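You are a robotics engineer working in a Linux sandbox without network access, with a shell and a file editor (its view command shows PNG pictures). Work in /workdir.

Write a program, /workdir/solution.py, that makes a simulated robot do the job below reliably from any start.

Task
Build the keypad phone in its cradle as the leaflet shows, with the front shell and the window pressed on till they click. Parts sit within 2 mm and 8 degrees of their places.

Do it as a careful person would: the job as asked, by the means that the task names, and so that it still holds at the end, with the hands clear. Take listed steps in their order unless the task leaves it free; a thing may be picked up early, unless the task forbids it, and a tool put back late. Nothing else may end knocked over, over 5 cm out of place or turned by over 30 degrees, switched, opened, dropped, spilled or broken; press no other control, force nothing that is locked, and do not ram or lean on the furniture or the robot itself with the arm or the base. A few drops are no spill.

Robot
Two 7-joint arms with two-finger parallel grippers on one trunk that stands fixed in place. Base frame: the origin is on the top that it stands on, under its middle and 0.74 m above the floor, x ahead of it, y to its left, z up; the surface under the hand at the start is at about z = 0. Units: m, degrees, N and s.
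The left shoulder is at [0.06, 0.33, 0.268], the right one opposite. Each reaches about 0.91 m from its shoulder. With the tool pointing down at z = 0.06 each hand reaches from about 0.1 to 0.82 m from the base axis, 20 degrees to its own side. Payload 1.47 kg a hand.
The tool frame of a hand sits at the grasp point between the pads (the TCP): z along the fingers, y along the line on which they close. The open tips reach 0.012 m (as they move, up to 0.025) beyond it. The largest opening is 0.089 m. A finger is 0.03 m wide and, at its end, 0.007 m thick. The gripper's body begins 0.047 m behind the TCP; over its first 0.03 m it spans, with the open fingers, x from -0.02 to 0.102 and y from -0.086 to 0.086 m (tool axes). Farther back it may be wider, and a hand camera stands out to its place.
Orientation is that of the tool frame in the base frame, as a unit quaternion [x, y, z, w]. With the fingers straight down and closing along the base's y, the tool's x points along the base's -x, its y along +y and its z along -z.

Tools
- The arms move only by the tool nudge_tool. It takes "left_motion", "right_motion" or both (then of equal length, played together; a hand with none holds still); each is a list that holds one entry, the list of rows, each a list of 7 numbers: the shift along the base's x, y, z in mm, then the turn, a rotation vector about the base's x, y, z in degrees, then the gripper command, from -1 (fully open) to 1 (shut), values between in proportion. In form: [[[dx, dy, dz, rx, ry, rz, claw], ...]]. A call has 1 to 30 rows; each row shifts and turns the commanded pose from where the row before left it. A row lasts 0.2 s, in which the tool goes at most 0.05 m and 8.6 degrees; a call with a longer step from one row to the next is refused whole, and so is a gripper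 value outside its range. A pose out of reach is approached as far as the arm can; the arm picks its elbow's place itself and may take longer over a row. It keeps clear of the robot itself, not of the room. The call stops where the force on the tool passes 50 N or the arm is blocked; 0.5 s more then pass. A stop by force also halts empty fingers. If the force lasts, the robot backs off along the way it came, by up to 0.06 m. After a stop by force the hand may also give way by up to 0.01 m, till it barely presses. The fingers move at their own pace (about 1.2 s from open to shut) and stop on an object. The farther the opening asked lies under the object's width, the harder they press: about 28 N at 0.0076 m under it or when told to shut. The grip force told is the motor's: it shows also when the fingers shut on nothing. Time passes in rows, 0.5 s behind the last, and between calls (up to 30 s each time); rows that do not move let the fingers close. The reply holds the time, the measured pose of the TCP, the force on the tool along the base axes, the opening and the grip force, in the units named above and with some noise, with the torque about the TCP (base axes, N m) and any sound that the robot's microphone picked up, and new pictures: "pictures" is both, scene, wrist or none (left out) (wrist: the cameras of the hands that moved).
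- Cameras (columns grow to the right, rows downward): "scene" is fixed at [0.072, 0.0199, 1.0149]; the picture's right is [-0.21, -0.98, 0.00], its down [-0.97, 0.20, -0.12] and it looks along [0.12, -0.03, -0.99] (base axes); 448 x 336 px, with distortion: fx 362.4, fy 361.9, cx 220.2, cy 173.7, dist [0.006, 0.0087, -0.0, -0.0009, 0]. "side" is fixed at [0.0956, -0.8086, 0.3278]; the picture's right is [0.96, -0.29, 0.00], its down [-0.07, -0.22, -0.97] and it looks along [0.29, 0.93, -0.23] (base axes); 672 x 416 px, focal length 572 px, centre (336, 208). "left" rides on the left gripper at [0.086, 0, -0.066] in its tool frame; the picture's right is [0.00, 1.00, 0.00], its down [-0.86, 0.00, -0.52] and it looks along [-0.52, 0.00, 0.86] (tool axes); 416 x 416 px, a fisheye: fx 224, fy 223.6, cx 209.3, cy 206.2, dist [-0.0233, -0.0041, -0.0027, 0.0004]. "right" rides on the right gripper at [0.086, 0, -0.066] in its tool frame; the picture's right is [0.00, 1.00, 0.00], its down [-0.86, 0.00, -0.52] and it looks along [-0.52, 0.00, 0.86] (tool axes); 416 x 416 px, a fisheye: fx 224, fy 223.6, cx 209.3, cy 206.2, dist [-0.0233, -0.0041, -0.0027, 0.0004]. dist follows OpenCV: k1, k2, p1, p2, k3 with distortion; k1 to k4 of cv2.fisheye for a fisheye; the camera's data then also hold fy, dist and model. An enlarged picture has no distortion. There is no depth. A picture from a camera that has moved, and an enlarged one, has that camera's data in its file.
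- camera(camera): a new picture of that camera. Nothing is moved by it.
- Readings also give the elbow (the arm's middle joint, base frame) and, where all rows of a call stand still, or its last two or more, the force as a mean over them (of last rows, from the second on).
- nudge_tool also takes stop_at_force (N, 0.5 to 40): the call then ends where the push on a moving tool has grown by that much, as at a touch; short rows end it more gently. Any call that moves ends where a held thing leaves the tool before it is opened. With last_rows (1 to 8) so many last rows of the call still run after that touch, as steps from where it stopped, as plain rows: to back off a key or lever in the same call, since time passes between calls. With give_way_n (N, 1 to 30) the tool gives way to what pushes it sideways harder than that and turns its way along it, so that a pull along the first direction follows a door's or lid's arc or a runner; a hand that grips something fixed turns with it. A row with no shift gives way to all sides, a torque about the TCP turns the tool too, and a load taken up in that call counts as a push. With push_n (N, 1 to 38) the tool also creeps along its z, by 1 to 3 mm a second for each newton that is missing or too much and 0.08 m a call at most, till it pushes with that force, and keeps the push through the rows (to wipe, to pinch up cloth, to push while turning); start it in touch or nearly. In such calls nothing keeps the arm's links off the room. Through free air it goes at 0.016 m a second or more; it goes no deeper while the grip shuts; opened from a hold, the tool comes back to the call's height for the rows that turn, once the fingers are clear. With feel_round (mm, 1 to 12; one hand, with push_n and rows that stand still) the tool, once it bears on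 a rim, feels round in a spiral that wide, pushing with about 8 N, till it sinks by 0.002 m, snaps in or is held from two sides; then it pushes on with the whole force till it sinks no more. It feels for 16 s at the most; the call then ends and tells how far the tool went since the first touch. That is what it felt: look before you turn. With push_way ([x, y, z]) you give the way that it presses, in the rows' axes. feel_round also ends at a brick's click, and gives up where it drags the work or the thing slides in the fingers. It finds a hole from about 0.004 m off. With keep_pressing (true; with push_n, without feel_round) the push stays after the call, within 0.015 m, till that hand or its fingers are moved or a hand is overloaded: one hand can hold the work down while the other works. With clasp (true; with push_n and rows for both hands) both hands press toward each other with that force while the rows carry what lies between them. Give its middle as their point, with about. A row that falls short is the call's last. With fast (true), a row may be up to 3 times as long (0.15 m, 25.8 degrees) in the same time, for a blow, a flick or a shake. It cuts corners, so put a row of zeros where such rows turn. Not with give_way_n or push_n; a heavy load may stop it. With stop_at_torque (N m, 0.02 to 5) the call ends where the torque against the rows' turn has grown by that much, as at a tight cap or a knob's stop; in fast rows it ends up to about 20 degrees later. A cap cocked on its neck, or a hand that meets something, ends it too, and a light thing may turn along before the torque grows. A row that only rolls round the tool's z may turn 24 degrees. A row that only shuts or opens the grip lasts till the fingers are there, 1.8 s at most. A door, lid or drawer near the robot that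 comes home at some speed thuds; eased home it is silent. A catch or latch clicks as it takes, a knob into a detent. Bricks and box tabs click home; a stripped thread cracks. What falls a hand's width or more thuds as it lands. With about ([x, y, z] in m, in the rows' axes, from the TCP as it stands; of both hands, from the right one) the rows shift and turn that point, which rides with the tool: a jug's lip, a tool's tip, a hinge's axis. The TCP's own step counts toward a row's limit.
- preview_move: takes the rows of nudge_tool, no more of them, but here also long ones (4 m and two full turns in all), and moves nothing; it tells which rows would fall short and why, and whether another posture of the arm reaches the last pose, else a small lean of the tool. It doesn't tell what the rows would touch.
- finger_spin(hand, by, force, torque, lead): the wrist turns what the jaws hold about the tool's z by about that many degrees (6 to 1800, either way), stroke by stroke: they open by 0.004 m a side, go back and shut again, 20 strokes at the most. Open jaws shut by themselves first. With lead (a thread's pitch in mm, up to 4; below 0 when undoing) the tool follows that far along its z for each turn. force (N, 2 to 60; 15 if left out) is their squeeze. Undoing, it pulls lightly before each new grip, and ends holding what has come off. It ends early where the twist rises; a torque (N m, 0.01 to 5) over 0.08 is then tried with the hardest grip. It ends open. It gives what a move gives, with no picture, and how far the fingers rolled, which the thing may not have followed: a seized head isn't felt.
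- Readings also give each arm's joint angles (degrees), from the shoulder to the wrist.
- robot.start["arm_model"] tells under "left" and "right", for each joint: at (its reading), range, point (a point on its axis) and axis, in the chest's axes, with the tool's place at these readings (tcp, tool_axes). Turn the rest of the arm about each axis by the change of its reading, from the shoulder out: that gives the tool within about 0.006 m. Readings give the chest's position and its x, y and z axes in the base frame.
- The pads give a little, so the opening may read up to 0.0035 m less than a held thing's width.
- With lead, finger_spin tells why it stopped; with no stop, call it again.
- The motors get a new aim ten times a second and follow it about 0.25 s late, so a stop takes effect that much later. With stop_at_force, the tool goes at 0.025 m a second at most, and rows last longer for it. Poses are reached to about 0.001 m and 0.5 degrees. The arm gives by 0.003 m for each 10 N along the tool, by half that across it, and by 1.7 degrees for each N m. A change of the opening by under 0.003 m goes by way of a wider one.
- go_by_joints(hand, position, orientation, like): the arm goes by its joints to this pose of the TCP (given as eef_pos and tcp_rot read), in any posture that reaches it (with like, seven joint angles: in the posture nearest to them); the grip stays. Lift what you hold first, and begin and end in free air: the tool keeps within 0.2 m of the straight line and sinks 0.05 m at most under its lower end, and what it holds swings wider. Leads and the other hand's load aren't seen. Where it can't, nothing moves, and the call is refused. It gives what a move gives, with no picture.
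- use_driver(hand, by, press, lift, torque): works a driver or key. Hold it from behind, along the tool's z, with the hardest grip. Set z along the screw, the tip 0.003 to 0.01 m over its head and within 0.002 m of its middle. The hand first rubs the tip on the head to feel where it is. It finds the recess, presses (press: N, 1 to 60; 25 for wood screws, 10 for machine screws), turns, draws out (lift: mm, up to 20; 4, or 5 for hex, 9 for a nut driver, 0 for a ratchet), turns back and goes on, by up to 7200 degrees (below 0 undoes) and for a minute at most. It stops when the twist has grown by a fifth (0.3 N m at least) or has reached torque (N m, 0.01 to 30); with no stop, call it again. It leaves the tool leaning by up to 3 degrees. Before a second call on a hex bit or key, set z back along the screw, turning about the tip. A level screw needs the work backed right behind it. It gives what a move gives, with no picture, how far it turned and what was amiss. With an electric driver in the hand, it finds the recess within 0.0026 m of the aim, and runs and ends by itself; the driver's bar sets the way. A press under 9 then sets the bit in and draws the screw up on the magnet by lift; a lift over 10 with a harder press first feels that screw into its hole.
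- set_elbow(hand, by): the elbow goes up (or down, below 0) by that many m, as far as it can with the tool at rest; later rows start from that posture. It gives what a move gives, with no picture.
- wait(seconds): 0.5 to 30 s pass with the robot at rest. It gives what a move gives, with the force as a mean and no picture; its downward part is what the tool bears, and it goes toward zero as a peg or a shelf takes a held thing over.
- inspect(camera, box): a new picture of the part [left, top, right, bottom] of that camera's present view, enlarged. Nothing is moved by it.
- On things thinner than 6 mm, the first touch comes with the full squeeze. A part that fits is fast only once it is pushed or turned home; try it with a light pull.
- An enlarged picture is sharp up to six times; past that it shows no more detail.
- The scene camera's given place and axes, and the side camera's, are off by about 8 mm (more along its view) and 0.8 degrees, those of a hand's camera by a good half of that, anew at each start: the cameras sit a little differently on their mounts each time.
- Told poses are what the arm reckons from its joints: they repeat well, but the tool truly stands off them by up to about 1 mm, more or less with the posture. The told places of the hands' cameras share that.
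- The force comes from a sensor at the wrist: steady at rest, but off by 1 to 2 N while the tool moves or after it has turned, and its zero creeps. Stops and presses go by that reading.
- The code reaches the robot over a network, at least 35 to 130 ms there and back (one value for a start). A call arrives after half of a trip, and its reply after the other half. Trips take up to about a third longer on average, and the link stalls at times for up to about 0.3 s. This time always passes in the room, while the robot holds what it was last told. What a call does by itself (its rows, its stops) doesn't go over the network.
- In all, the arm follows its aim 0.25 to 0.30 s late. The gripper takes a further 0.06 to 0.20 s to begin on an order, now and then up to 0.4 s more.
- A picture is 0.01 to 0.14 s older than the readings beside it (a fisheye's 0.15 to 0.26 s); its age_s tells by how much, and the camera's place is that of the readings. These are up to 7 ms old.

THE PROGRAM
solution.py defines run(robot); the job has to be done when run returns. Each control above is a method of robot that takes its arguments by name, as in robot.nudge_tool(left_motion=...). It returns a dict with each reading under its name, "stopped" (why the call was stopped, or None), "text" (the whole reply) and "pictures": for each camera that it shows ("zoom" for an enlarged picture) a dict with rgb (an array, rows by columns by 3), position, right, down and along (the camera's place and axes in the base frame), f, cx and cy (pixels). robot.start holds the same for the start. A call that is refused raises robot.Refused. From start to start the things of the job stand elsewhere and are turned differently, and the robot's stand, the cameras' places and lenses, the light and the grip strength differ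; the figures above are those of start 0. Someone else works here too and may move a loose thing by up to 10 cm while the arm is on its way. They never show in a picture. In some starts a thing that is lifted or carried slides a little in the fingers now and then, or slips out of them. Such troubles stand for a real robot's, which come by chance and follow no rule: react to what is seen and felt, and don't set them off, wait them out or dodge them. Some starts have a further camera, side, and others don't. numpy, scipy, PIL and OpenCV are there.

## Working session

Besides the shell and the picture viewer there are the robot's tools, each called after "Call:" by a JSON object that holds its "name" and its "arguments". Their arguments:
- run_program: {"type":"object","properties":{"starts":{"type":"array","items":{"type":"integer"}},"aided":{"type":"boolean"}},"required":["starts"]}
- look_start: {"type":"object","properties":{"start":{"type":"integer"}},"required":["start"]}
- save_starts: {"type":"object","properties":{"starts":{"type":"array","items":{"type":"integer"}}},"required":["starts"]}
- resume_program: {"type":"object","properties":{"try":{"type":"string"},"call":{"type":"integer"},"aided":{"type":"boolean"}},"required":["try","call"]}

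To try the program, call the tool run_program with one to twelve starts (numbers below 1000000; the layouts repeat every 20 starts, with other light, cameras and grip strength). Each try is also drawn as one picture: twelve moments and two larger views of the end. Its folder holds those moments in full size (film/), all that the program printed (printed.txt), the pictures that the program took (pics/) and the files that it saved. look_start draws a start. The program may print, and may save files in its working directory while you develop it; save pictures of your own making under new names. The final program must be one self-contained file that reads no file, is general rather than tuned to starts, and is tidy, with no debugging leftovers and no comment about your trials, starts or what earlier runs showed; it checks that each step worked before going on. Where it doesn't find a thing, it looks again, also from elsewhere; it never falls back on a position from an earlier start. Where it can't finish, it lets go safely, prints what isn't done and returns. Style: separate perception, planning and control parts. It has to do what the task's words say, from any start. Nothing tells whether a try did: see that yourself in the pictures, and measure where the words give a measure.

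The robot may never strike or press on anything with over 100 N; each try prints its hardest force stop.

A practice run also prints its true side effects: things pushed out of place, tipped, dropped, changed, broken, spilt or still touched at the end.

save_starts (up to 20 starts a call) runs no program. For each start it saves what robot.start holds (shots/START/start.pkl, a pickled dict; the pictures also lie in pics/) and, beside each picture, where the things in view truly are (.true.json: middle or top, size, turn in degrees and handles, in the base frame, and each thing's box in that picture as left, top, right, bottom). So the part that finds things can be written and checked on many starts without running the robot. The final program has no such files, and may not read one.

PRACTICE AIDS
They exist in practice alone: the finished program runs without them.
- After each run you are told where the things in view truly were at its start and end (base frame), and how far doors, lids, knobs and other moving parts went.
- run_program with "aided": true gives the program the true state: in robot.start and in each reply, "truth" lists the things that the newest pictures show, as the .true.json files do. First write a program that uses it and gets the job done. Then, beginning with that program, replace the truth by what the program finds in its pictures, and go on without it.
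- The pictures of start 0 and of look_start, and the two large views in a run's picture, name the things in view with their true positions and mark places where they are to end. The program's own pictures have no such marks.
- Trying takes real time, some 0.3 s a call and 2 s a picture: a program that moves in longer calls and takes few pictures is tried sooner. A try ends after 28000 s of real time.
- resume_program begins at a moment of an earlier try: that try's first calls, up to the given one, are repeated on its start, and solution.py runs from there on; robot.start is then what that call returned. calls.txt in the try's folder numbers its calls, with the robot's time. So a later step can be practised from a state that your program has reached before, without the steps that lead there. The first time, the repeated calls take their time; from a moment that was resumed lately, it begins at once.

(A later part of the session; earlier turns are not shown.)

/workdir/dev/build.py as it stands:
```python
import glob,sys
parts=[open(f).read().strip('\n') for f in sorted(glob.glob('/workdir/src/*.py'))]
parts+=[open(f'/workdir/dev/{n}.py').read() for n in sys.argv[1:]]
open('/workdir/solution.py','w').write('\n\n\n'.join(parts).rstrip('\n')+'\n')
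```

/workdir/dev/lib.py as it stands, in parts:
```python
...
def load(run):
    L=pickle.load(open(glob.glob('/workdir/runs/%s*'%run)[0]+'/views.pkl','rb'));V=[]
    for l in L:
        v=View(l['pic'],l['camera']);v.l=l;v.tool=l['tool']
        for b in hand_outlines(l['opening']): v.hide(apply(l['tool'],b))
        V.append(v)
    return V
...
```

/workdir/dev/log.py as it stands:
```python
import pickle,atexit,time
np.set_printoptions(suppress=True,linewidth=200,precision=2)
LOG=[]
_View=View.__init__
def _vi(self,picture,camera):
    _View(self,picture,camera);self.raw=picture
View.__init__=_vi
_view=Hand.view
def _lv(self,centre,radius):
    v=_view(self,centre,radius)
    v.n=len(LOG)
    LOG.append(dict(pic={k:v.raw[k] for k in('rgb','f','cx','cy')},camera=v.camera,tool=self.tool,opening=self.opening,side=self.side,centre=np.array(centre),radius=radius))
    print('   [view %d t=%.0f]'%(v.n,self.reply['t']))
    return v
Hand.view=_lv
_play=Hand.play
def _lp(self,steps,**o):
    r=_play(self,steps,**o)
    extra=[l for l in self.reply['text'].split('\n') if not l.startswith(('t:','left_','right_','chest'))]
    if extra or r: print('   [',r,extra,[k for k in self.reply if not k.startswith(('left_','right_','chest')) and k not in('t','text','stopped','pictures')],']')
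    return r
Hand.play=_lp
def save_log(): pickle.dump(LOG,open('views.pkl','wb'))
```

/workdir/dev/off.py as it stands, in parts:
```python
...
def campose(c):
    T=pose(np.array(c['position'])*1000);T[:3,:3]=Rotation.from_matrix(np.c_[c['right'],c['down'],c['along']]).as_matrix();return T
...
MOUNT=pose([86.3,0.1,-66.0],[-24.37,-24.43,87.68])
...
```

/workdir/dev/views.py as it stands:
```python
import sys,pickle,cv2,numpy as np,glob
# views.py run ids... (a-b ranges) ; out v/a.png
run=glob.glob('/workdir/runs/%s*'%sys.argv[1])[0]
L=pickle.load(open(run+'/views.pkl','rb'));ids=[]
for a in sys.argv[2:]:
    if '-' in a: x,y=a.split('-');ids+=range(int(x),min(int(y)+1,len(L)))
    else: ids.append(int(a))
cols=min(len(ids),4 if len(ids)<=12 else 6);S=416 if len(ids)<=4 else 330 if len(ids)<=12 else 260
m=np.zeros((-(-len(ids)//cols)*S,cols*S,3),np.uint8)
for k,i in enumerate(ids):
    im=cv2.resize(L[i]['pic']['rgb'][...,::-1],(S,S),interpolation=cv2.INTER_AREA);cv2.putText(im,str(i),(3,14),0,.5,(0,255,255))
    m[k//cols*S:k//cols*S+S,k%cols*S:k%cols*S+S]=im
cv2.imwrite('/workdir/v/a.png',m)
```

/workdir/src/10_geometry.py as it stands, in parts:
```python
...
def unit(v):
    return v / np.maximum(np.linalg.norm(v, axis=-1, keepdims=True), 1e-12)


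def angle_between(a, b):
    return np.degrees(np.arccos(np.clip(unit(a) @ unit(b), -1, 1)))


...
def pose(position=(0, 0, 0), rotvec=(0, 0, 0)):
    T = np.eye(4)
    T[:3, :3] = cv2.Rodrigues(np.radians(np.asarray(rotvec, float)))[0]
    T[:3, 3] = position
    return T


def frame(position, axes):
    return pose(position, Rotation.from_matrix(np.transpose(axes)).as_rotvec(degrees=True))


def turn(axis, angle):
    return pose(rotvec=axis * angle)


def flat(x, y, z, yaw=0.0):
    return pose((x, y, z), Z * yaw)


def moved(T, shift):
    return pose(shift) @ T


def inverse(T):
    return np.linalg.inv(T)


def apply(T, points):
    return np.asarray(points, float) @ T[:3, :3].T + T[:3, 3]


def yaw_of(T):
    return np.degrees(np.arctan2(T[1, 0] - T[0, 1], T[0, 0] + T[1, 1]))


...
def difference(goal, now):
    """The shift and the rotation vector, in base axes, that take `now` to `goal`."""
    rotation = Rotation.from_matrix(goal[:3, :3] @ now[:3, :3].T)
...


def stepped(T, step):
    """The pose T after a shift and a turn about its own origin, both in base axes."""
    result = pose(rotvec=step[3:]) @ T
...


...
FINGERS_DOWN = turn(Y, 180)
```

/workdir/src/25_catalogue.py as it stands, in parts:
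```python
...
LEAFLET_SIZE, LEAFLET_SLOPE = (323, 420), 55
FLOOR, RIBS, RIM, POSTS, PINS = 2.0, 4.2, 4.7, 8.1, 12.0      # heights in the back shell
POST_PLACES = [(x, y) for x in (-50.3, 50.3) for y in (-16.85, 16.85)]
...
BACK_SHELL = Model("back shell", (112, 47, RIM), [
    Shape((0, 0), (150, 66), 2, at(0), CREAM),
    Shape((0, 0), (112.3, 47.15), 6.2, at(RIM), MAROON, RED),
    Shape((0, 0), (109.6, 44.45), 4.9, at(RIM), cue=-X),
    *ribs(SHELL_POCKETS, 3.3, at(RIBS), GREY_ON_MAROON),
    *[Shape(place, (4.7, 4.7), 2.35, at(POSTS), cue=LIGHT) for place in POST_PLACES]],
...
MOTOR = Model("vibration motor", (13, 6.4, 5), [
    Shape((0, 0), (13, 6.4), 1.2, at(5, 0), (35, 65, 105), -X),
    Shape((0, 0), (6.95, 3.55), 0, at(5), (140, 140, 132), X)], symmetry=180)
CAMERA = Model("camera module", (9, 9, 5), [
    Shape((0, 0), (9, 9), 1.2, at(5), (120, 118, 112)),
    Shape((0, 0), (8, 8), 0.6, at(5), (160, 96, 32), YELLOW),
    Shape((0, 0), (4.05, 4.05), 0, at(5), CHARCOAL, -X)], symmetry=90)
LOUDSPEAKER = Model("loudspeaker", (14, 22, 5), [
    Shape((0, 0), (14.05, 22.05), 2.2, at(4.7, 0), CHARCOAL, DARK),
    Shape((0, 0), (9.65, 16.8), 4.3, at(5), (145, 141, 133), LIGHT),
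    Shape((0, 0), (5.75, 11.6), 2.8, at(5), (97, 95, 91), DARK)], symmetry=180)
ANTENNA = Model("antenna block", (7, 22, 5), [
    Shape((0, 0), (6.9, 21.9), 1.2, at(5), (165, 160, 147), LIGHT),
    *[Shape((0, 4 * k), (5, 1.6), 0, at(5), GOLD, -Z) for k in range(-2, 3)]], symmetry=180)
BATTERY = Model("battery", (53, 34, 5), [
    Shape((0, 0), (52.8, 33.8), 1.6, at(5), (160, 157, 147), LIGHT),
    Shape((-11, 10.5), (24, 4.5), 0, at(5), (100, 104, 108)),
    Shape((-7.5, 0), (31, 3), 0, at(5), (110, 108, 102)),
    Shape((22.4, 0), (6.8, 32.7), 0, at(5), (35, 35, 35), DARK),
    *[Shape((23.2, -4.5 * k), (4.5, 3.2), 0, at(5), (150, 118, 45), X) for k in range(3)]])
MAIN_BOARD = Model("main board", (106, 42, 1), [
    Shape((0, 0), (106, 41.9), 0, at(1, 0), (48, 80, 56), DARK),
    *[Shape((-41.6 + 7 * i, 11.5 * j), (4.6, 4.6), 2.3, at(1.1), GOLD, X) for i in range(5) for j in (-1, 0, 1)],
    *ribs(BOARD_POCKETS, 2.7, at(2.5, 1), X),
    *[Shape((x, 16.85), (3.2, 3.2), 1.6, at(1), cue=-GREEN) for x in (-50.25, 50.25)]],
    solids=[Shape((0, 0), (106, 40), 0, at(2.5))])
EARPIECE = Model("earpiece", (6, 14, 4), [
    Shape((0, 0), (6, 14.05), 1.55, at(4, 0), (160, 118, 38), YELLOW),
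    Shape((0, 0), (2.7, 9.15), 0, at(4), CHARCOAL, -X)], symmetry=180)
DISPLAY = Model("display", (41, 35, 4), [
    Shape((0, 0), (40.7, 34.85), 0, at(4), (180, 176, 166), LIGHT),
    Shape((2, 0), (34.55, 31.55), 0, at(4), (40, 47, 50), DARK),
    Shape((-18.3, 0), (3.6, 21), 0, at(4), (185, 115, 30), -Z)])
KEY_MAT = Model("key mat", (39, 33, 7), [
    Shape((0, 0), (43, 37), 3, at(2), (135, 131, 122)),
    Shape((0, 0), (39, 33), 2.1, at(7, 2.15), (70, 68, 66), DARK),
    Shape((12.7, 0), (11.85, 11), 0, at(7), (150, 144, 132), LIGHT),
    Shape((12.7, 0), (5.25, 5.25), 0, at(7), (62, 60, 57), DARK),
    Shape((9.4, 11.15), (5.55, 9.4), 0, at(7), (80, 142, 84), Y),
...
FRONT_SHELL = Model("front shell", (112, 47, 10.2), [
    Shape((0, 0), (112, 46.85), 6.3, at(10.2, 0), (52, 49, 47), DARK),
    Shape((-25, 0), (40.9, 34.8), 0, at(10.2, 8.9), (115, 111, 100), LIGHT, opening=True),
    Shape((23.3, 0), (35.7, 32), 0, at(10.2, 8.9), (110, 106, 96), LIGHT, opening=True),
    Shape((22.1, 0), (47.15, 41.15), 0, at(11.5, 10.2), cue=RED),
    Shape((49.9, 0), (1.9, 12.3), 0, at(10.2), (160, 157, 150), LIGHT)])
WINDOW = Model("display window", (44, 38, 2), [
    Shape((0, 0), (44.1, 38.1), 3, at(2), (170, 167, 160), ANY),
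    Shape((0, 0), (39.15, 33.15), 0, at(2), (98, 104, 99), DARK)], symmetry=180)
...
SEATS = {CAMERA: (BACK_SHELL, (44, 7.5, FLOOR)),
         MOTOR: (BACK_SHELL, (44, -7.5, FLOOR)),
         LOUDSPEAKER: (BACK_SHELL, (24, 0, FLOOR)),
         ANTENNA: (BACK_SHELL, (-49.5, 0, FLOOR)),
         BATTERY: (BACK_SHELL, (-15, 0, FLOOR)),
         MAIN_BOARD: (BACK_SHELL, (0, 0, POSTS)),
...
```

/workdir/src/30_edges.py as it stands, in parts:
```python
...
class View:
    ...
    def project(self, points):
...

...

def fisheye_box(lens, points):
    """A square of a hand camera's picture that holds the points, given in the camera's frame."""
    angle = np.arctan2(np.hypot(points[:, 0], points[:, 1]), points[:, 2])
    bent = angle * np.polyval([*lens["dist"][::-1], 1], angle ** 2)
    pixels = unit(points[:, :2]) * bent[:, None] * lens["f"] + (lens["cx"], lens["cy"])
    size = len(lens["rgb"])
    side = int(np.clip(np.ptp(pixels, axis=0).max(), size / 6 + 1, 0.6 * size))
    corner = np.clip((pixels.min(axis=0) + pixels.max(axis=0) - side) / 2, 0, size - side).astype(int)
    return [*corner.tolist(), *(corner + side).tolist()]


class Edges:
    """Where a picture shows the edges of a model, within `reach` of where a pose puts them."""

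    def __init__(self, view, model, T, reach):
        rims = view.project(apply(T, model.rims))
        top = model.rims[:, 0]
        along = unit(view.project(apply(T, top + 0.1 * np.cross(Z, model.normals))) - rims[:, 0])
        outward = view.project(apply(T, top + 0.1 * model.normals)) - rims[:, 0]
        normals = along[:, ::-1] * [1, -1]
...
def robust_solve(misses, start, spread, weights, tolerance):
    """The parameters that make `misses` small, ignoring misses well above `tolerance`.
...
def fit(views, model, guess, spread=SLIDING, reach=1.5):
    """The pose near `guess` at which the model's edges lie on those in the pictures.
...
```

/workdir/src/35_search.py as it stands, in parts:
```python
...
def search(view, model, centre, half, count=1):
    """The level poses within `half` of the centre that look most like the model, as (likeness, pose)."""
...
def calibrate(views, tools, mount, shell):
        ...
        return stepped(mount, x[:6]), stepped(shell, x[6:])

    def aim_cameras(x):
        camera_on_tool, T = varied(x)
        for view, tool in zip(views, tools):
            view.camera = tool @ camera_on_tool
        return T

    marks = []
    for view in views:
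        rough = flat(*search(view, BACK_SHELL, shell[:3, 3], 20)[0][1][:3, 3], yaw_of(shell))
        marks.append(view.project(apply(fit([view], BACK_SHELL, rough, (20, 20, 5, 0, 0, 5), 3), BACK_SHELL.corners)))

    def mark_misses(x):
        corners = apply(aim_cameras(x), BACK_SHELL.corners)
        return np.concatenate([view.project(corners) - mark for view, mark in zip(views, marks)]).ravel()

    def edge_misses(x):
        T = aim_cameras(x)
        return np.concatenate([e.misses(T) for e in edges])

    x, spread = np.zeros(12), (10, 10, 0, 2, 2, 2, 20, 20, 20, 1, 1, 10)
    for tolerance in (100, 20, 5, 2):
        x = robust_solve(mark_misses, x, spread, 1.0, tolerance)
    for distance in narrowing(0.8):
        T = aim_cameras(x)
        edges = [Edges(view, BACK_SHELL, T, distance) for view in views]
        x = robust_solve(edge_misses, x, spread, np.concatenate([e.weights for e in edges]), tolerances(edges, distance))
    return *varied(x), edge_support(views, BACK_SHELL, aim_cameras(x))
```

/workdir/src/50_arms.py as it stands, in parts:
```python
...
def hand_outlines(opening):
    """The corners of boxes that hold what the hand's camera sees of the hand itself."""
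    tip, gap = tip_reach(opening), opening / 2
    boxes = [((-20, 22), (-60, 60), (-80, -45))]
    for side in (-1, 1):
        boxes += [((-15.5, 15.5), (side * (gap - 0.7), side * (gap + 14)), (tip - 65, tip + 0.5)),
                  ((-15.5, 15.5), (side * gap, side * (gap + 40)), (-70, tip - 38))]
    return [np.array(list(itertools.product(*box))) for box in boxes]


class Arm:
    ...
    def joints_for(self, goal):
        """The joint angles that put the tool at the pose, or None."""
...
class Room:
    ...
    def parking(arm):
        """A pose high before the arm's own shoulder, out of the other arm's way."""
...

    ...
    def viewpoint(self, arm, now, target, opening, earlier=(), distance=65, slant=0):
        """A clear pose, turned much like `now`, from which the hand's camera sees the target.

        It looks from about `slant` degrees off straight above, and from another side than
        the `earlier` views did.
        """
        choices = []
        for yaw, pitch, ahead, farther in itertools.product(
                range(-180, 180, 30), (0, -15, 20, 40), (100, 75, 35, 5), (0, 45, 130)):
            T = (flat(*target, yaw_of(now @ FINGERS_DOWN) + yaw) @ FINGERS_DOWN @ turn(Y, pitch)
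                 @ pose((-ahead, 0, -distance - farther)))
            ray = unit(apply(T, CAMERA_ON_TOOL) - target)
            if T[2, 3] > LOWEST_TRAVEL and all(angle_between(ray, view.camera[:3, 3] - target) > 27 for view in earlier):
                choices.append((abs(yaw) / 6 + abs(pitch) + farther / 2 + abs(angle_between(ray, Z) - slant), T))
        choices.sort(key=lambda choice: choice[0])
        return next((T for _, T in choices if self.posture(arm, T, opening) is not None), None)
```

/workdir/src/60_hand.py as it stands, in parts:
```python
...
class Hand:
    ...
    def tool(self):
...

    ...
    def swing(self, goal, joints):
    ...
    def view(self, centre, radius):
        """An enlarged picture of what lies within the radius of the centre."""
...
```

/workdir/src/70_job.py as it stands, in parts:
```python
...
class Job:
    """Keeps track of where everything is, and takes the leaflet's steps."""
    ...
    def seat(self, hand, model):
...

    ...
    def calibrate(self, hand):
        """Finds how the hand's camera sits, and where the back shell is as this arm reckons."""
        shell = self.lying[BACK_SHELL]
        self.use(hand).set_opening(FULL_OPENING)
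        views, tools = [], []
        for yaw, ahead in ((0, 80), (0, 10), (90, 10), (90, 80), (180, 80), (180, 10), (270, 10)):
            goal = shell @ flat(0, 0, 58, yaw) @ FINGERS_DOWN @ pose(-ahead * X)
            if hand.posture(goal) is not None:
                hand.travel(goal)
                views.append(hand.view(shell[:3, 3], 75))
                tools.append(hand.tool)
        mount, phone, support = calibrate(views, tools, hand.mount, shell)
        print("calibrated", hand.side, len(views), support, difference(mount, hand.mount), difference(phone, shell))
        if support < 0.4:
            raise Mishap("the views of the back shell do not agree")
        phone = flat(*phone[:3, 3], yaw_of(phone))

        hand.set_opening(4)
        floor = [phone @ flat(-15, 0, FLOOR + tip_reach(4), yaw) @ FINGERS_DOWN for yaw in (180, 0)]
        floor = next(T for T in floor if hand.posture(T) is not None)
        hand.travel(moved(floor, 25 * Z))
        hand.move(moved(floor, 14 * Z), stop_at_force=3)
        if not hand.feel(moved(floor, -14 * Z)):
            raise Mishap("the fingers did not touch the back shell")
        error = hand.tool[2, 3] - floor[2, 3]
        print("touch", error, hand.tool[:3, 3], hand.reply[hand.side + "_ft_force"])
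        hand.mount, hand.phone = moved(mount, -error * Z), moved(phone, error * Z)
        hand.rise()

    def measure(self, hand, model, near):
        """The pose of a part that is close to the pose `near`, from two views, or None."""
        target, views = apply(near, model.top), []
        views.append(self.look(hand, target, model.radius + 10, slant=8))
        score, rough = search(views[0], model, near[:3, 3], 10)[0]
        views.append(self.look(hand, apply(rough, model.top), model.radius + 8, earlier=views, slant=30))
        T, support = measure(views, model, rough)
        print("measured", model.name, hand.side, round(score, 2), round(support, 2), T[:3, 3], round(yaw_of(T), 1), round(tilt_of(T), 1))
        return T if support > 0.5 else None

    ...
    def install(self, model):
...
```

View /workdir/v/a.png

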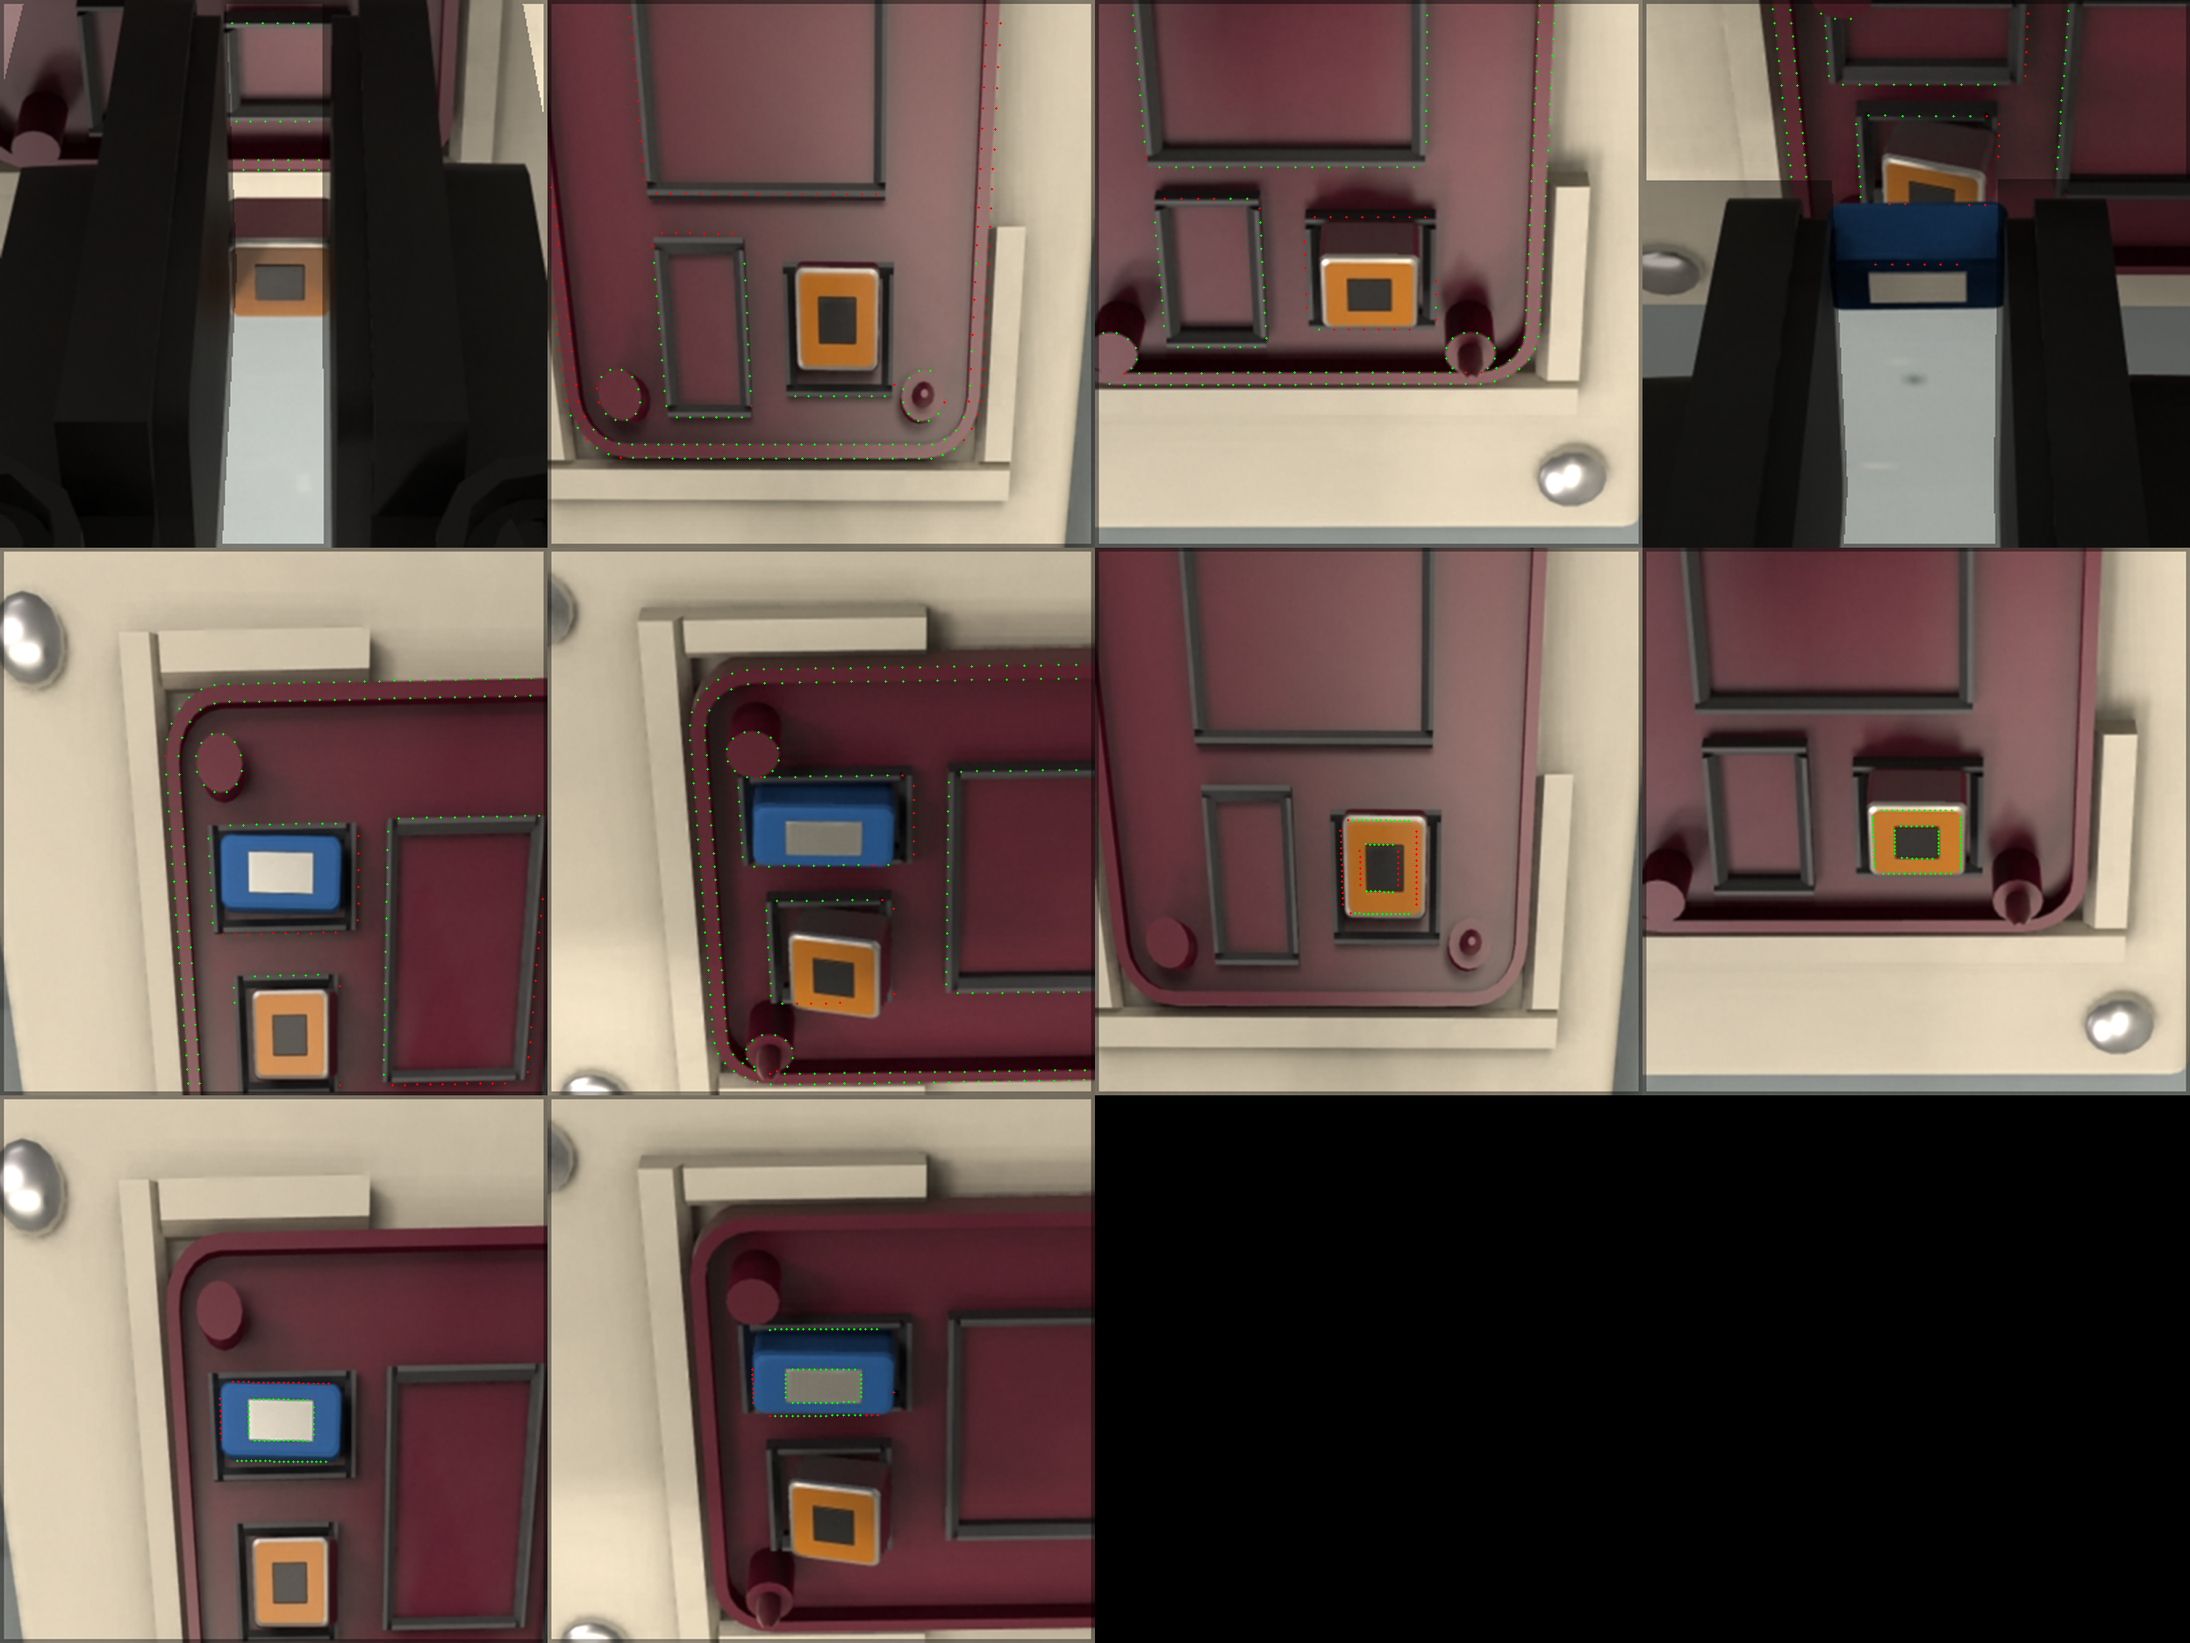

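```bash
cd /workdir && ls runs/010_start2/pics | head -20; cat runs/010_start2/pics/$(ls runs/010_start2/pics | grep zoom | grep json| head -1); cat > /tmp/t.py <<'E'
exec(open('/workdir/dev/lib.py').read())
import json
V=load('010')
F=sorted(f for f in glob.glob('runs/010_start2/pics/*zoom*.json') if 'true' not in f);print(len(F))
for v,f in zip(V,F):
    c=json.load(open(f));C=frame(1000*np.array(c['position']),[c[k] for k in('right','down','along')])
    print(v.tool[:3,3],round(yaw_of(v.tool@FINGERS_DOWN)),difference(inverse(v.tool)@C,pose([86,0,-66],[-24.37,-24.43,87.68])),c['f'],c['cx'],c['cy'])
E
python3 /tmp/t.py
```

```text
000_left.json
000_left.png
000_right.json
000_right.png
000_scene.json
000_scene.png
000_side.json
000_side.png
008_zoom.json
008_zoom.png
012_zoom.json
012_zoom.png
016_zoom.json
016_zoom.png
019_zoom.json
019_zoom.png
023_zoom.json
023_zoom.png
026_zoom.json
026_zoom.png
{"position": [0.2946, 0.1265, 0.1349], "right": [1.0, 0.0011, -0.0003], "down": [0.0011, -0.8567, 0.5159], "along": [0.0003, -0.5159, -0.8567], "f": 129.8, "cx": 278.1, "cy": 278.1, "age_s": 0.169}26
[293.5  40.4  69.8] -90 [ 0.28  1.1   1.14  0.01 -0.09 -0.17] 129.8 278.1 278.1
[292.8 110.   70.3] -90 [ 0.58  1.1   1.34  0.01 -0.08 -0.18] 344.5 207.3 259.5
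[302.6 119.9  69.6] 0 [-0.37  0.41  1.17 -0.06 -0.   -0.16] 342.5 206.1 258.3
[372.8 120.5  70.1] 0 [-0.67  0.01  1.57 -0.08 -0.02 -0.14] 97.0 207.8 207.8
[292.7 200.1  69.9] 90 [ 0.71 -1.17  1.48 -0.1  -0.1  -0.14] 97.0 207.8 207.8
[293.1 129.8  70.1] 90 [ 0.41 -1.17  1.48 -0.09 -0.08 -0.16] 342.5 206.1 258.3
[283.  119.7  69.9] 180 [ 1.4  -0.21  1.2  -0.01 -0.04 -0.24] 341.5 208.5 260.5
[292.8  40.3  69.8] -90 [-0.2   1.05  0.18 -0.01 -0.04 -0.16] 130.0 137.0 278.6
[292.9 109.8  70. ] -90 [ 0.22  1.05 -0.07 -0.01  0.1  -0.15] 346.6 208.5 260.8
[302.9 119.7  70.2] 0 [-0.57 -0.57 -0.03 -0.04 -0.02 -0.18] 347.4 206.1 258.6
[373.3 119.7  70. ] 0 [-0.57 -0.27  0.17 -0.05 -0.02 -0.19] 97.0 207.8 207.8
[292.4 200.1  69.4] 90 [ 0.51 -1.26 -0.02 -0.01  0.02 -0.19] 129.8 278.1 278.1
[292.7 130.2  70. ] 90 [ 0.71 -0.98  0.38 -0.01  0.01 -0.28] 346.6 208.5 260.8
[283.1 119.7  70.2] -180 [ 1.04  0.6  -0.05  0.01  0.04 -0.24] 346.6 208.5 260.8
[311.2 131.2  70.2] -90 [ 0.71  0.74  1.08 -0.06 -0.01 -0.14] 763.2 242.1 819.9
[311.3 225.9  69.9] -90 [ 0.21  1.34  1.18 -0.06  0.02 -0.14] 1300.5 245.7 221.4
[300.7  87.7  63.1] -90 [ 0.43  1.02  1.35 -0.    0.03 -0.22] 1195.8 244.8 -127.7
[300.6 -24.6  83.4] -90 [ 0.29  0.96  0.84  0.02  0.08 -0.29] 763.2 242.1 819.9
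[301.7  71.1  83.8] -90 [ 0.3   1.28  1.4  -0.01  0.01 -0.13] 1300.5 245.7 221.4
[347.9 -90.   69.8] -90 [ 0.5   0.96  1.3   0.01 -0.   -0.18] 763.2 242.1 819.9
[348.3   4.   70. ] -90 [ 0.3   1.28  1.2   0.    0.01 -0.13] 1302.9 240.0 221.0
[288.   75.6  63.4] 0 [-0.53 -0.03  1.28 -0.11  0.02 -0.18] 1272.0 245.7 18.0
[385.5  73.4  83.5] -1 [-0.78  0.24  0.9  -0.05  0.05 -0.23] 764.1 237.4 820.4
[290.4  75.6  83.5] -1 [-0.76 -0.26  1.47 -0.03 -0.07 -0.22] 1302.9 240.0 221.0
[450.2 212.4  69.9] -1 [-0.59 -0.28  1.2   0.01  0.   -0.3 ] 1247.0 245.7 461.8
[418.4 217.7  69.8] 59 [-0.05 -1.34  1.15 -0.06  0.03 -0.26] 1300.5 245.7 226.7
```

```bash
cd /workdir && cat > /tmp/t.py <<'E'
exec(open('/workdir/dev/lib.py').read())
import json
V=load('010')
st=pickle.load(open('shots/2/start.pkl','rb'))
for i in (0,1,3,14,15,16,21,24):
    v=V[i];lens=st['pictures'][v.l['side']]
    circle=[apply(flat(*v.l['centre'],yaw),v.l['radius']*X) for yaw in range(0,360,30)]
    b=fisheye_box(lens,apply(inverse(v.camera),circle))
    K=np.array([[lens['f'],0,lens['cx']],[0,lens['fy'],lens['cy']],[0,0,1]])
    p=cv2.fisheye.undistortPoints(np.array([[[b[0],b[1]],[b[2],b[1]],[b[2],b[3]],[b[0],b[3]]]],float),K,lens['dist'])[0]
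    np.set_printoptions(precision=3)
    print(b,p.ravel(),'got',-v.centre/v.focal,(416-v.centre)/v.focal)
print(lens['f'],lens['cx'],lens['cy'])
E
python3 /tmp/t.py
```

```text
[84, 0, 333, 249] [-1.082 -1.785  1.06  -1.771  0.632  0.219 -0.642  0.22 ] got [-2.143 -2.143] [1.062 1.062]
[103, 77, 316, 290] [-0.602 -0.733  0.605 -0.734  0.551  0.434 -0.549  0.434] got [-0.602 -0.753] [0.606 0.454]
[85, 0, 334, 249] [-1.069 -1.776  1.074 -1.779  0.639  0.22  -0.636  0.219] got [-2.142 -2.142] [2.146 2.146]
[167, 28, 237, 98] [-0.255 -1.075  0.165 -1.062  0.136 -0.533 -0.21  -0.537] got [-0.317 -1.074] [ 0.228 -0.529]
[168, 169, 238, 239] [-0.189 -0.17   0.13  -0.169  0.13   0.149 -0.188  0.15 ] got [-0.189 -0.17 ] [0.131 0.15 ]
[168, 230, 238, 300] [-0.187  0.108  0.129  0.108  0.138  0.451 -0.2    0.454] got [-0.205  0.107] [0.143 0.455]
[168, 203, 238, 273] [-0.187 -0.014  0.129 -0.014  0.133  0.311 -0.193  0.313] got [-0.193 -0.014] [0.134 0.313]
[168, 128, 238, 198] [-0.195 -0.371  0.135 -0.368  0.129 -0.037 -0.187 -0.037] got [-0.197 -0.37 ] [ 0.137 -0.037]
224.0 209.3 206.2
```

```bash
cd /workdir && cat > /tmp/t.py <<'E'
exec(open('/workdir/dev/off.py').read())
S=pickle.load(open('runs/008_start20/shots.pkl','rb'))
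M,C=pickle.load(open('dev/cal20.pkl','rb'));T0=flat(293,20,12,-90)
for src in('tool','cam','mix','avg'):
    def r(x):
        out=[]
        for k,c in C.items():
            c=c.copy();c[:3,3]*=1+x[12]
            B=S[k]['T']@MOUNT if src=='tool' else campose(S[k])
            if src in('mix','avg'):
                t=B@inverse(MOUNT);t[:3,3]=S[k]['T'][:3,3] if src=='mix' else (t[:3,3]+S[k]['T'][:3,3])/2;B=t@MOUNT
            out.append(difference(B@pose(x[:3],x[3:6])@c,stepped(T0,x[6:12])))
        return np.array(out)
    x=least_squares(lambda x:r(x).ravel(),np.zeros(13)).x
    np.set_printoptions(precision=3);print(src,x,r(x).std(0))
E
python3 /tmp/t.py
```

```text
tool [ 1.81  -0.718  0.348 -0.395  0.146  0.037  0.092 -0.369 -0.09  -0.002  0.037 -0.05  -0.001] [0.113 0.128 0.136 0.112 0.123 0.031]
cam [ 1.851 -0.587  0.208 -0.419  0.144  0.034 -0.894 -0.287 -0.009 -0.08   0.066 -0.051 -0.   ] [0.086 0.117 0.193 0.116 0.111 0.022]
mix [ 1.812 -0.752  0.375 -0.403  0.148  0.026  0.036 -0.468 -0.131 -0.082  0.067 -0.042 -0.001] [0.116 0.13  0.135 0.111 0.116 0.022]
avg [ 1.832 -0.669  0.291 -0.411  0.146  0.03  -0.429 -0.378 -0.07  -0.081  0.066 -0.047 -0.001] [0.095 0.118 0.15  0.114 0.113 0.022]
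```

```bash
cd /workdir && ls -l --time-style=full-iso runs/010_start2/pics/*.png runs/010_start2/*.* runs/010_start2/film/* | awk '{print $7,$9}' | sed 's/\.[0-9]* / /' | awk 'NR%4==0'; python3 - <<'E'
s=open('src/30_edges.py').read()
i=s.index('def fisheye_box');j=s.index('class Edges')
s=s[:i]+'''def fisheye_box(lens, points):
    """The box of a hand camera's picture whose enlargement shows the points, given in the camera's frame."""
    slopes = points[:, :2] / points[:, 2:]
    half = max(np.ptp(slopes, axis=0).max() / 2, 0.16)
    corners = (slopes.min(axis=0) + slopes.max(axis=0)) / 2 + half * np.array([(-1, -1), (-1, 1), (1, -1), (1, 1)])
    angle = np.arctan(np.linalg.norm(corners, axis=1, keepdims=True))
    bent = angle * np.polyval([*lens["dist"][::-1], 1], angle ** 2)
    pixels = unit(corners) * bent * lens["f"] + (lens["cx"], lens["cy"])
    return np.clip(np.sort(pixels, axis=0)[1:3], 0, len(lens["rgb"])).round().astype(int).ravel().tolist()


'''+s[j:]
open('src/30_edges.py','w').write(s)
s=open('src/25_catalogue.py').read()
s=s.replace("2.0, 4.2, 4.7, 8.1, 12.0","1.45, 3.95, 4.45, 7.85, 11.8")
open('src/25_catalogue.py','w').write(s)
s=open('dev/log.py').read()
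s=s.replace("('t:','left_','right_','chest'))]\n    if extra or r: print('   [',r,extra,[k for k in self.reply if not k.startswith(('left_','right_','chest')) and k not in('t','text','stopped','pictures')],']')","('t:','left','right','chest','stopped'))]\n    if extra or (r and 'as was asked' not in r): print('   [',r,extra,[k for k in self.reply if not k.startswith(('left','right','chest','stopped')) and k not in('t','text','pictures')],']')")
open('dev/log.py','w').write(s)
s=open('src/50_arms.py').read()
s=s.replace("(100, 75, 35, 5)","(115, 85, 45, 0)").replace("> 27 for","> 35 for")
s=s.replace("(side * (gap - 0.7), side * (gap + 14)), (tip - 65, tip + 0.5)),","(side * (gap - 0.7), side * (gap + 8)), (tip - 65, tip + 0.5)),\n                  ((-9, 9), (side * gap, side * (gap + 14)), (tip - 65, tip - 8)),")
s=s.replace("((-15.5, 15.5), (side * gap, side * (gap + 40)), (-70, tip - 38))]","((-15.5, 15.5), (side * gap, side * (gap + 40)), (-70, tip - 42))]")
open('src/50_arms.py','w').write(s)
s=open('src/70_job.py').read()
s=s.replace("slant=8","slant=-12").replace("slant=30","slant=33")
s=s.replace("(0, 80), (0, 10), (90, 10), (90, 80), (180, 80), (180, 10), (270, 10)","(0, 10), (90, 0), (90, 90), (180, 10), (270, 0), (270, 90)").replace("shell[:3, 3], 75","shell[:3, 3], 66")
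open('src/70_job.py','w').write(s)
s=open('src/50_arms.py').read()
s=s.replace("abs(angle_between(ray, Z) - slant), T))","abs(angle_between(ray, Z) * np.sign(ray[:2] @ T[:2, 0]) - slant), T))")
open('src/50_arms.py','w').write(s)
E
cat > dev/t1.py <<'E'
NAMES={'back shell':BACK_SHELL,'vibration motor':MOTOR,'camera module':CAMERA,'loudspeaker':LOUDSPEAKER,'antenna block':ANTENNA,'grey battery':BATTERY,'earpiece':EARPIECE,'main board':MAIN_BOARD,'front shell':FRONT_SHELL,'display window':WINDOW,'small display':DISPLAY,'key mat':KEY_MAT}
def run(robot):
    try: go(robot)
    finally: save_log()
def go(robot):
    j=Job(robot);t0=time.time()
    for o in robot.start['truth'] if isinstance(robot.start['truth'],list) else robot.start['truth']['things']:
        if o['name']=='leaflet': j.room.leaflet=flat(*np.array(o['centre'][:2])*1000,0,o['yaw']+90)@pose((-96.5,0,0))@turn(Y,-55)
        if o['name'] in NAMES: j.lying[NAMES[o['name']]]=flat(*np.array(o['centre'][:2])*1000,o['foot_top_z'][0]*1000,o['yaw'])
    for h in j.hands:
        T=j.room.parking(h.arm);h.swing(T,h.arm.joints_for(T))
    for h in j.hands[::-1]: j.calibrate(h)
    for m in SEATS:
        print('=====',m.name,time.time()-t0)
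        if m not in j.lying: continue
        try: j.install(m)
        except Mishap as e:
            print('FAIL',m.name,e);j.built[m]=inverse(h.phone)@j.seat(h,m)
E
python3 dev/build.py log t1
```

```text
00:00:00 runs/010_start2/film/01_16s.png
00:00:00 runs/010_start2/film/05_97s.png
00:00:00 runs/010_start2/film/09_212s.png
00:00:00 runs/010_start2/pics/000_right.png
00:00:00 runs/010_start2/pics/012_zoom.png
00:00:00 runs/010_start2/pics/026_zoom.png
00:00:00 runs/010_start2/pics/087_zoom.png
00:00:00 runs/010_start2/pics/101_zoom.png
00:00:00 runs/010_start2/pics/176_zoom.png
00:00:00 runs/010_start2/pics/196_zoom.png
00:00:00 runs/010_start2/pics/218_zoom.png
```

Call:
{"name": "run_program", "arguments": {"starts": [22,18], "aided": true}}

```text
start 22: the program crashed; ended at 132 s after 76 calls; force stops 0; side effects: kp motor is still touched; kp motor does not stay where it was left; picture: runs/011_start22/film.png
truly, at the start (base frame, m): antenna block middle [0.212, 0.087, 0.003], turned 8.0 degrees; loudspeaker middle [0.415, 0.213, 0.003], turned 120.0 degrees; camera module middle [0.311, 0.231, 0.003], turned -140.0 degrees; vibration motor middle [0.348, 0.01, 0.003], turned -134.0 degrees; grey battery middle [0.219, 0.152, 0.003], turned 95.0 degrees; main board middle [0.292, 0.37, 0.013], turned -78.0 degrees; key mat middle [0.258, -0.193, 0.015], turned -65.0 degrees; small display middle [0.222, -0.116, 0.014], turned -65.0 degrees; earpiece middle [0.233, 0.04, 0.002], turned 60.0 degrees; front shell middle [0.355, -0.105, 0.011], turned -65.0 degrees; display window middle [0.282, -0.094, 0.013], turned -65.0 degrees; leaflet middle [0.559, 0.106, 0.133], turned -85.0 degrees; parts board middle [0.297, -0.131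, 0.006], turned -65.0 degrees; back shell middle [0.293, 0.12, 0.018], turned -90.0 degrees; parts board middle [0.245, 0.36, 0.006], turned -78.0 degrees; connector bracket middle [0.365, -0.349, 0.007], turned -90.0 degrees
truly, at the end (base frame, m): antenna block middle [0.212, 0.087, 0.003], turned 8.0 degrees; loudspeaker middle [0.415, 0.213, 0.003], turned 120.0 degrees; vibration motor middle [0.348, 0.01, 0.038], turned -134.0 degrees; grey battery middle [0.219, 0.152, 0.003], turned 95.0 degrees; main board middle [0.292, 0.37, 0.013], turned -78.0 degrees; key mat middle [0.258, -0.193, 0.015], turned -65.0 degrees; small display middle [0.222, -0.116, 0.014], turned -65.0 degrees; earpiece middle [0.233, 0.04, 0.002], turned 60.0 degrees; front shell middle [0.355, -0.105, 0.011], turned -65.0 degrees; display window middle [0.282, -0.094, 0.013], turned -65.0 degrees; back shell middle [0.293, 0.12, 0.018], turned -90.0 degrees; parts board middle [0.297, -0.131, 0.006], turned -65.0 degrees; leaflet middle [0.559, 0.106, 0.133], turned -85.0 degrees; connector bracket middle [0.365, -0.349, 0.007], turned -90.0 degrees; parts board middle [0.245, 0.36, 0.006], turned -78.0 degrees; parts board middle [0.323, -0.415, 0.006], turned -90.0 degrees
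   [view 0 t=16]
   [view 1 t=20]
   [view 2 t=23]
   [view 3 t=31]
   [view 4 t=35]
   [view 5 t=37]
calibrated right 6 0.8107331097268807 [-3.34 -3.08  0.   -0.09 -0.69  0.57] [0.15 0.43 0.64 0.06 0.01 0.  ]
touch 0.1923725453407883 [293.6 135.9  38.9] [-0.1, 0.1, 0.8]
   [view 6 t=57]
   [view 7 t=65]
   [view 8 t=67]
   [view 9 t=71]
   [view 10 t=75]
calibrated left 5 0.8773638968481375 [-1.09 -1.3   0.    0.1  -0.44  0.24] [ 0.43  0.07  1.16  0.02 -0.08  0.15]
touch -0.7335921071011597 [293.4 135.1  38.5] [-0.1, -0.3, 0.0]
===== camera module 104.23610186576843
   [view 11 t=94]
   [view 12 t=96]
measured camera module left 0.87 1.0 [311.12 231.06   1.24] 40.2 0.3
plan left 2.927777777777783 9.0 0.3000000000000034 [-12.    0.   22.5] 180.0
pick False [-0.03 -0.53  0.96  0.11  0.04 -0.04] 0.9 0.0 [-0.7, 0.1, 3.4]
FAIL camera module the camera module did not stay in the fingers
===== vibration motor 132.99363112449646
   [view 13 t=117]
   [view 14 t=121]
measured vibration motor left 0.94 0.81 [348.91   9.66   1.01] 46.6 3.1
plan left 6.0 6.4 0.0 [ 0.    0.13 21.69] 176.86768164329004
pick False [0.04 0.01 0.21 0.11 0.05 0.03] 6.5 23.2 [-0.3, 0.3, 0.4]
Traceback (most recent call last):
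  File "solution.py", line 1137, in run
    try: go(robot)
         ~~^^^^^^^
  File "solution.py", line 1150, in go
    try: j.install(m)
         ~~~~~~~~~^^^
  File "solution.py", line 1101, in install
    self.insert(hand, model, grasp, held)
    ~~~~~~~~~~~^^^^^^^^^^^^^^^^^^^^^^^^^^
  File "solution.py", line 1075, in insert
    goal = grasp.goal @ inverse(held)
           ~~~~~~~~~~~^~~~~~~~~~~~~~~
ValueError: matmul: Input operand 0 does not have enough dimensions (has 0, gufunc core with signature (n?,k),(k,m?)->(n?,m?) requires 1)

start 18: the program crashed; ended at 74 s after 46 calls; force stops 0; side effects: none; picture: runs/011_start18/film.png
truly, at the start (base frame, m): antenna block middle [0.304, 0.28, 0.008], turned -4.0 degrees; loudspeaker middle [0.221, 0.096, 0.003], turned 63.0 degrees; camera module middle [0.441, 0.197, 0.003], turned -123.0 degrees; vibration motor middle [0.371, 0.181, 0.003], turned 0.0 degrees; grey battery middle [0.377, -0.016, 0.003], turned -116.0 degrees; main board middle [0.278, 0.24, 0.013], turned -100.0 degrees; key mat middle [0.193, -0.26, 0.015], turned -88.0 degrees; small display middle [0.191, -0.175, 0.014], turned -88.0 degrees; earpiece middle [0.425, 0.001, 0.002], turned 27.0 degrees; front shell middle [0.317, -0.217, 0.011], turned -88.0 degrees; display window middle [0.255, -0.178, 0.013], turned -88.0 degrees; parts board middle [0.254, -0.218, 0.006], turned -88.0 degrees; leaflet middle [0.58, 0.122, 0.133], turned -93.0 degrees; back shell middle [0.293, 0.02, 0.018], turned -90.0 degrees; connector bracket middle [0.365, -0.449, 0.007], turned -90.0 degrees; parts board middle [0.231, 0.249, 0.006], turned -100.0 degrees
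truly, at the end (base frame, m): loudspeaker middle [0.221, 0.096, 0.003], turned 63.0 degrees; grey battery middle [0.377, -0.016, 0.003], turned -116.0 degrees; main board middle [0.278, 0.24, 0.013], turned -100.0 degrees; key mat middle [0.193, -0.26, 0.015], turned -88.0 degrees; small display middle [0.191, -0.175, 0.014], turned -88.0 degrees; earpiece middle [0.425, 0.001, 0.002], turned 27.0 degrees; front shell middle [0.317, -0.217, 0.011], turned -88.0 degrees; display window middle [0.255, -0.178, 0.013], turned -88.0 degrees; back shell middle [0.293, 0.02, 0.018], turned -90.0 degrees; parts board middle [0.231, 0.249, 0.006], turned -100.0 degrees; parts board middle [0.254, -0.218, 0.006], turned -88.0 degrees; leaflet middle [0.58, 0.122, 0.133], turned -93.0 degrees
   [view 0 t=16]
   [view 1 t=20]
   [view 2 t=22]
   [view 3 t=29]
   [view 4 t=33]
   [view 5 t=35]
calibrated right 6 0.8615090735434575 [ 7.2  -1.66  0.    0.18 -0.27  0.23] [-0.04 -0.23 -5.    0.01 -0.01 -0.01]
touch 5.328779691037333 [293.1  35.2  38.4] [-0.1, 0.1, 0.5]
   [view 6 t=54]
   [view 7 t=61]
   [view 8 t=64]
   [view 9 t=68]
   [view 10 t=71]
   [view 11 t=74]
calibrated left 6 0.31399235912129897 [ 2.96  3.75  0.    0.02  0.93 -0.94] [ 0.21  1.36 -9.08 -1.85  1.7   0.57]
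Traceback (most recent call last):
  File "solution.py", line 1137, in run
    try: go(robot)
         ~~^^^^^^^
  File "solution.py", line 1146, in go
    for h in j.hands[::-1]: j.calibrate(h)
                            ~~~~~~~~~~~^^^
  File "solution.py", line 1018, in calibrate
    raise Mishap("the views of the back shell do not agree")
<run_path>.Mishap: the views of the back shell do not agree
```

```bash
cd /workdir; python3 - <<'E'
s=open('src/25_catalogue.py').read()
s=s.replace("1.45, 3.95, 4.45, 7.85, 11.8","1.45, 3.45, 3.95, 7.35, 11.6")
open('src/25_catalogue.py','w').write(s)
s=open('src/35_search.py').read()
i=s.index("    marks = []\n");j=s.index("    def mark_misses")
s=s[:i]+'''    def corners_in(view, T):
        rough = flat(*search(view, BACK_SHELL, T[:3, 3], 25)[0][1][:3, 3], yaw_of(T))
        return view.project(apply(fit([view], BACK_SHELL, rough, (20, 20, 5, 0, 0, 5), 3), BACK_SHELL.corners))

'''+s[j:]
s=s.replace('''    for tolerance in (100, 20, 5, 2):
        x = robust_solve(mark_misses, x, spread, 1.0, tolerance)
''','''    for _ in range(3):
        T = aim_cameras(x)
        marks = [corners_in(view, T) for view in views]
        for tolerance in (100, 20, 5):
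            x = robust_solve(mark_misses, x, spread, 0.02, tolerance)
''').replace("(10, 10, 0, 2, 2, 2, 20, 20, 20, 1, 1, 10)","(10, 10, 0, 1, 1, 1, 20, 20, 20, 0.2, 0.2, 10)")
open('src/35_search.py','w').write(s)
E
cat > /tmp/t.py <<'E'
exec(open('/workdir/dev/lib.py').read())
for run,sl,y in (('011_start18',slice(6,12),20),('011_start18',slice(0,6),20),('011_start22',slice(6,11),120)):
  for d in ([0,0,0],[6,-6,-6],[-6,6,8]):
    V=load(run)[sl];t=time.time()
    m0=inverse(V[0].tool)@V[0].camera
    m,P,s=calibrate(V,[v.tool for v in V],moved(m0,d),flat(293+d[0],y,12,-90+d[0]/3));print(difference(m,m0),difference(P,flat(293,y,12,-90)),s,time.time()-t)
E
python3 /tmp/t.py; python3 dev/views.py 011_start18 0-11
```

```text
[ 7.11  4.49  0.   -0.1   0.06 -0.27] [ 0.17 -0.18 -8.59  0.03 -0.12 -0.06] 0.8450334288443171 3.457183361053467
[ 7.11  4.48 -6.   -0.1   0.06 -0.27] [ 0.17 -0.19 -2.59  0.02 -0.11 -0.06] 0.853629417382999 3.402263641357422
[ 7.13  4.53  8.   -0.09  0.05 -0.27] [  0.17  -0.17 -16.59   0.03  -0.13  -0.06] 0.8340496657115568 3.383247137069702
[ 7.2  -1.66  0.    0.18 -0.27  0.23] [-0.04 -0.23 -4.5   0.01 -0.01 -0.01] 0.8615090735434575 3.395587205886841
[ 7.2  -1.68 -6.    0.17 -0.27  0.24] [-0.03 -0.24  1.5   0.   -0.01 -0.01] 0.8598376313276027 3.2692148685455322
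[ 7.18 -1.62  8.    0.19 -0.26  0.23] [ -0.04  -0.22 -12.5    0.01  -0.01  -0.01] 0.8643744030563515 3.2450075149536133
[-1.1  -1.3   0.    0.1  -0.44  0.24] [ 0.43  0.07  1.66  0.02 -0.08  0.15] 0.8765042979942693 2.7530951499938965
[-1.1  -1.3  -6.    0.11 -0.44  0.25] [ 0.43  0.07  7.66  0.01 -0.08  0.14] 0.8753581661891118 2.7164406776428223
[-1.1  -1.31  8.    0.1  -0.44  0.24] [ 0.44  0.07 -6.34  0.03 -0.07  0.15] 0.8730659025787966 2.73327374458313
```

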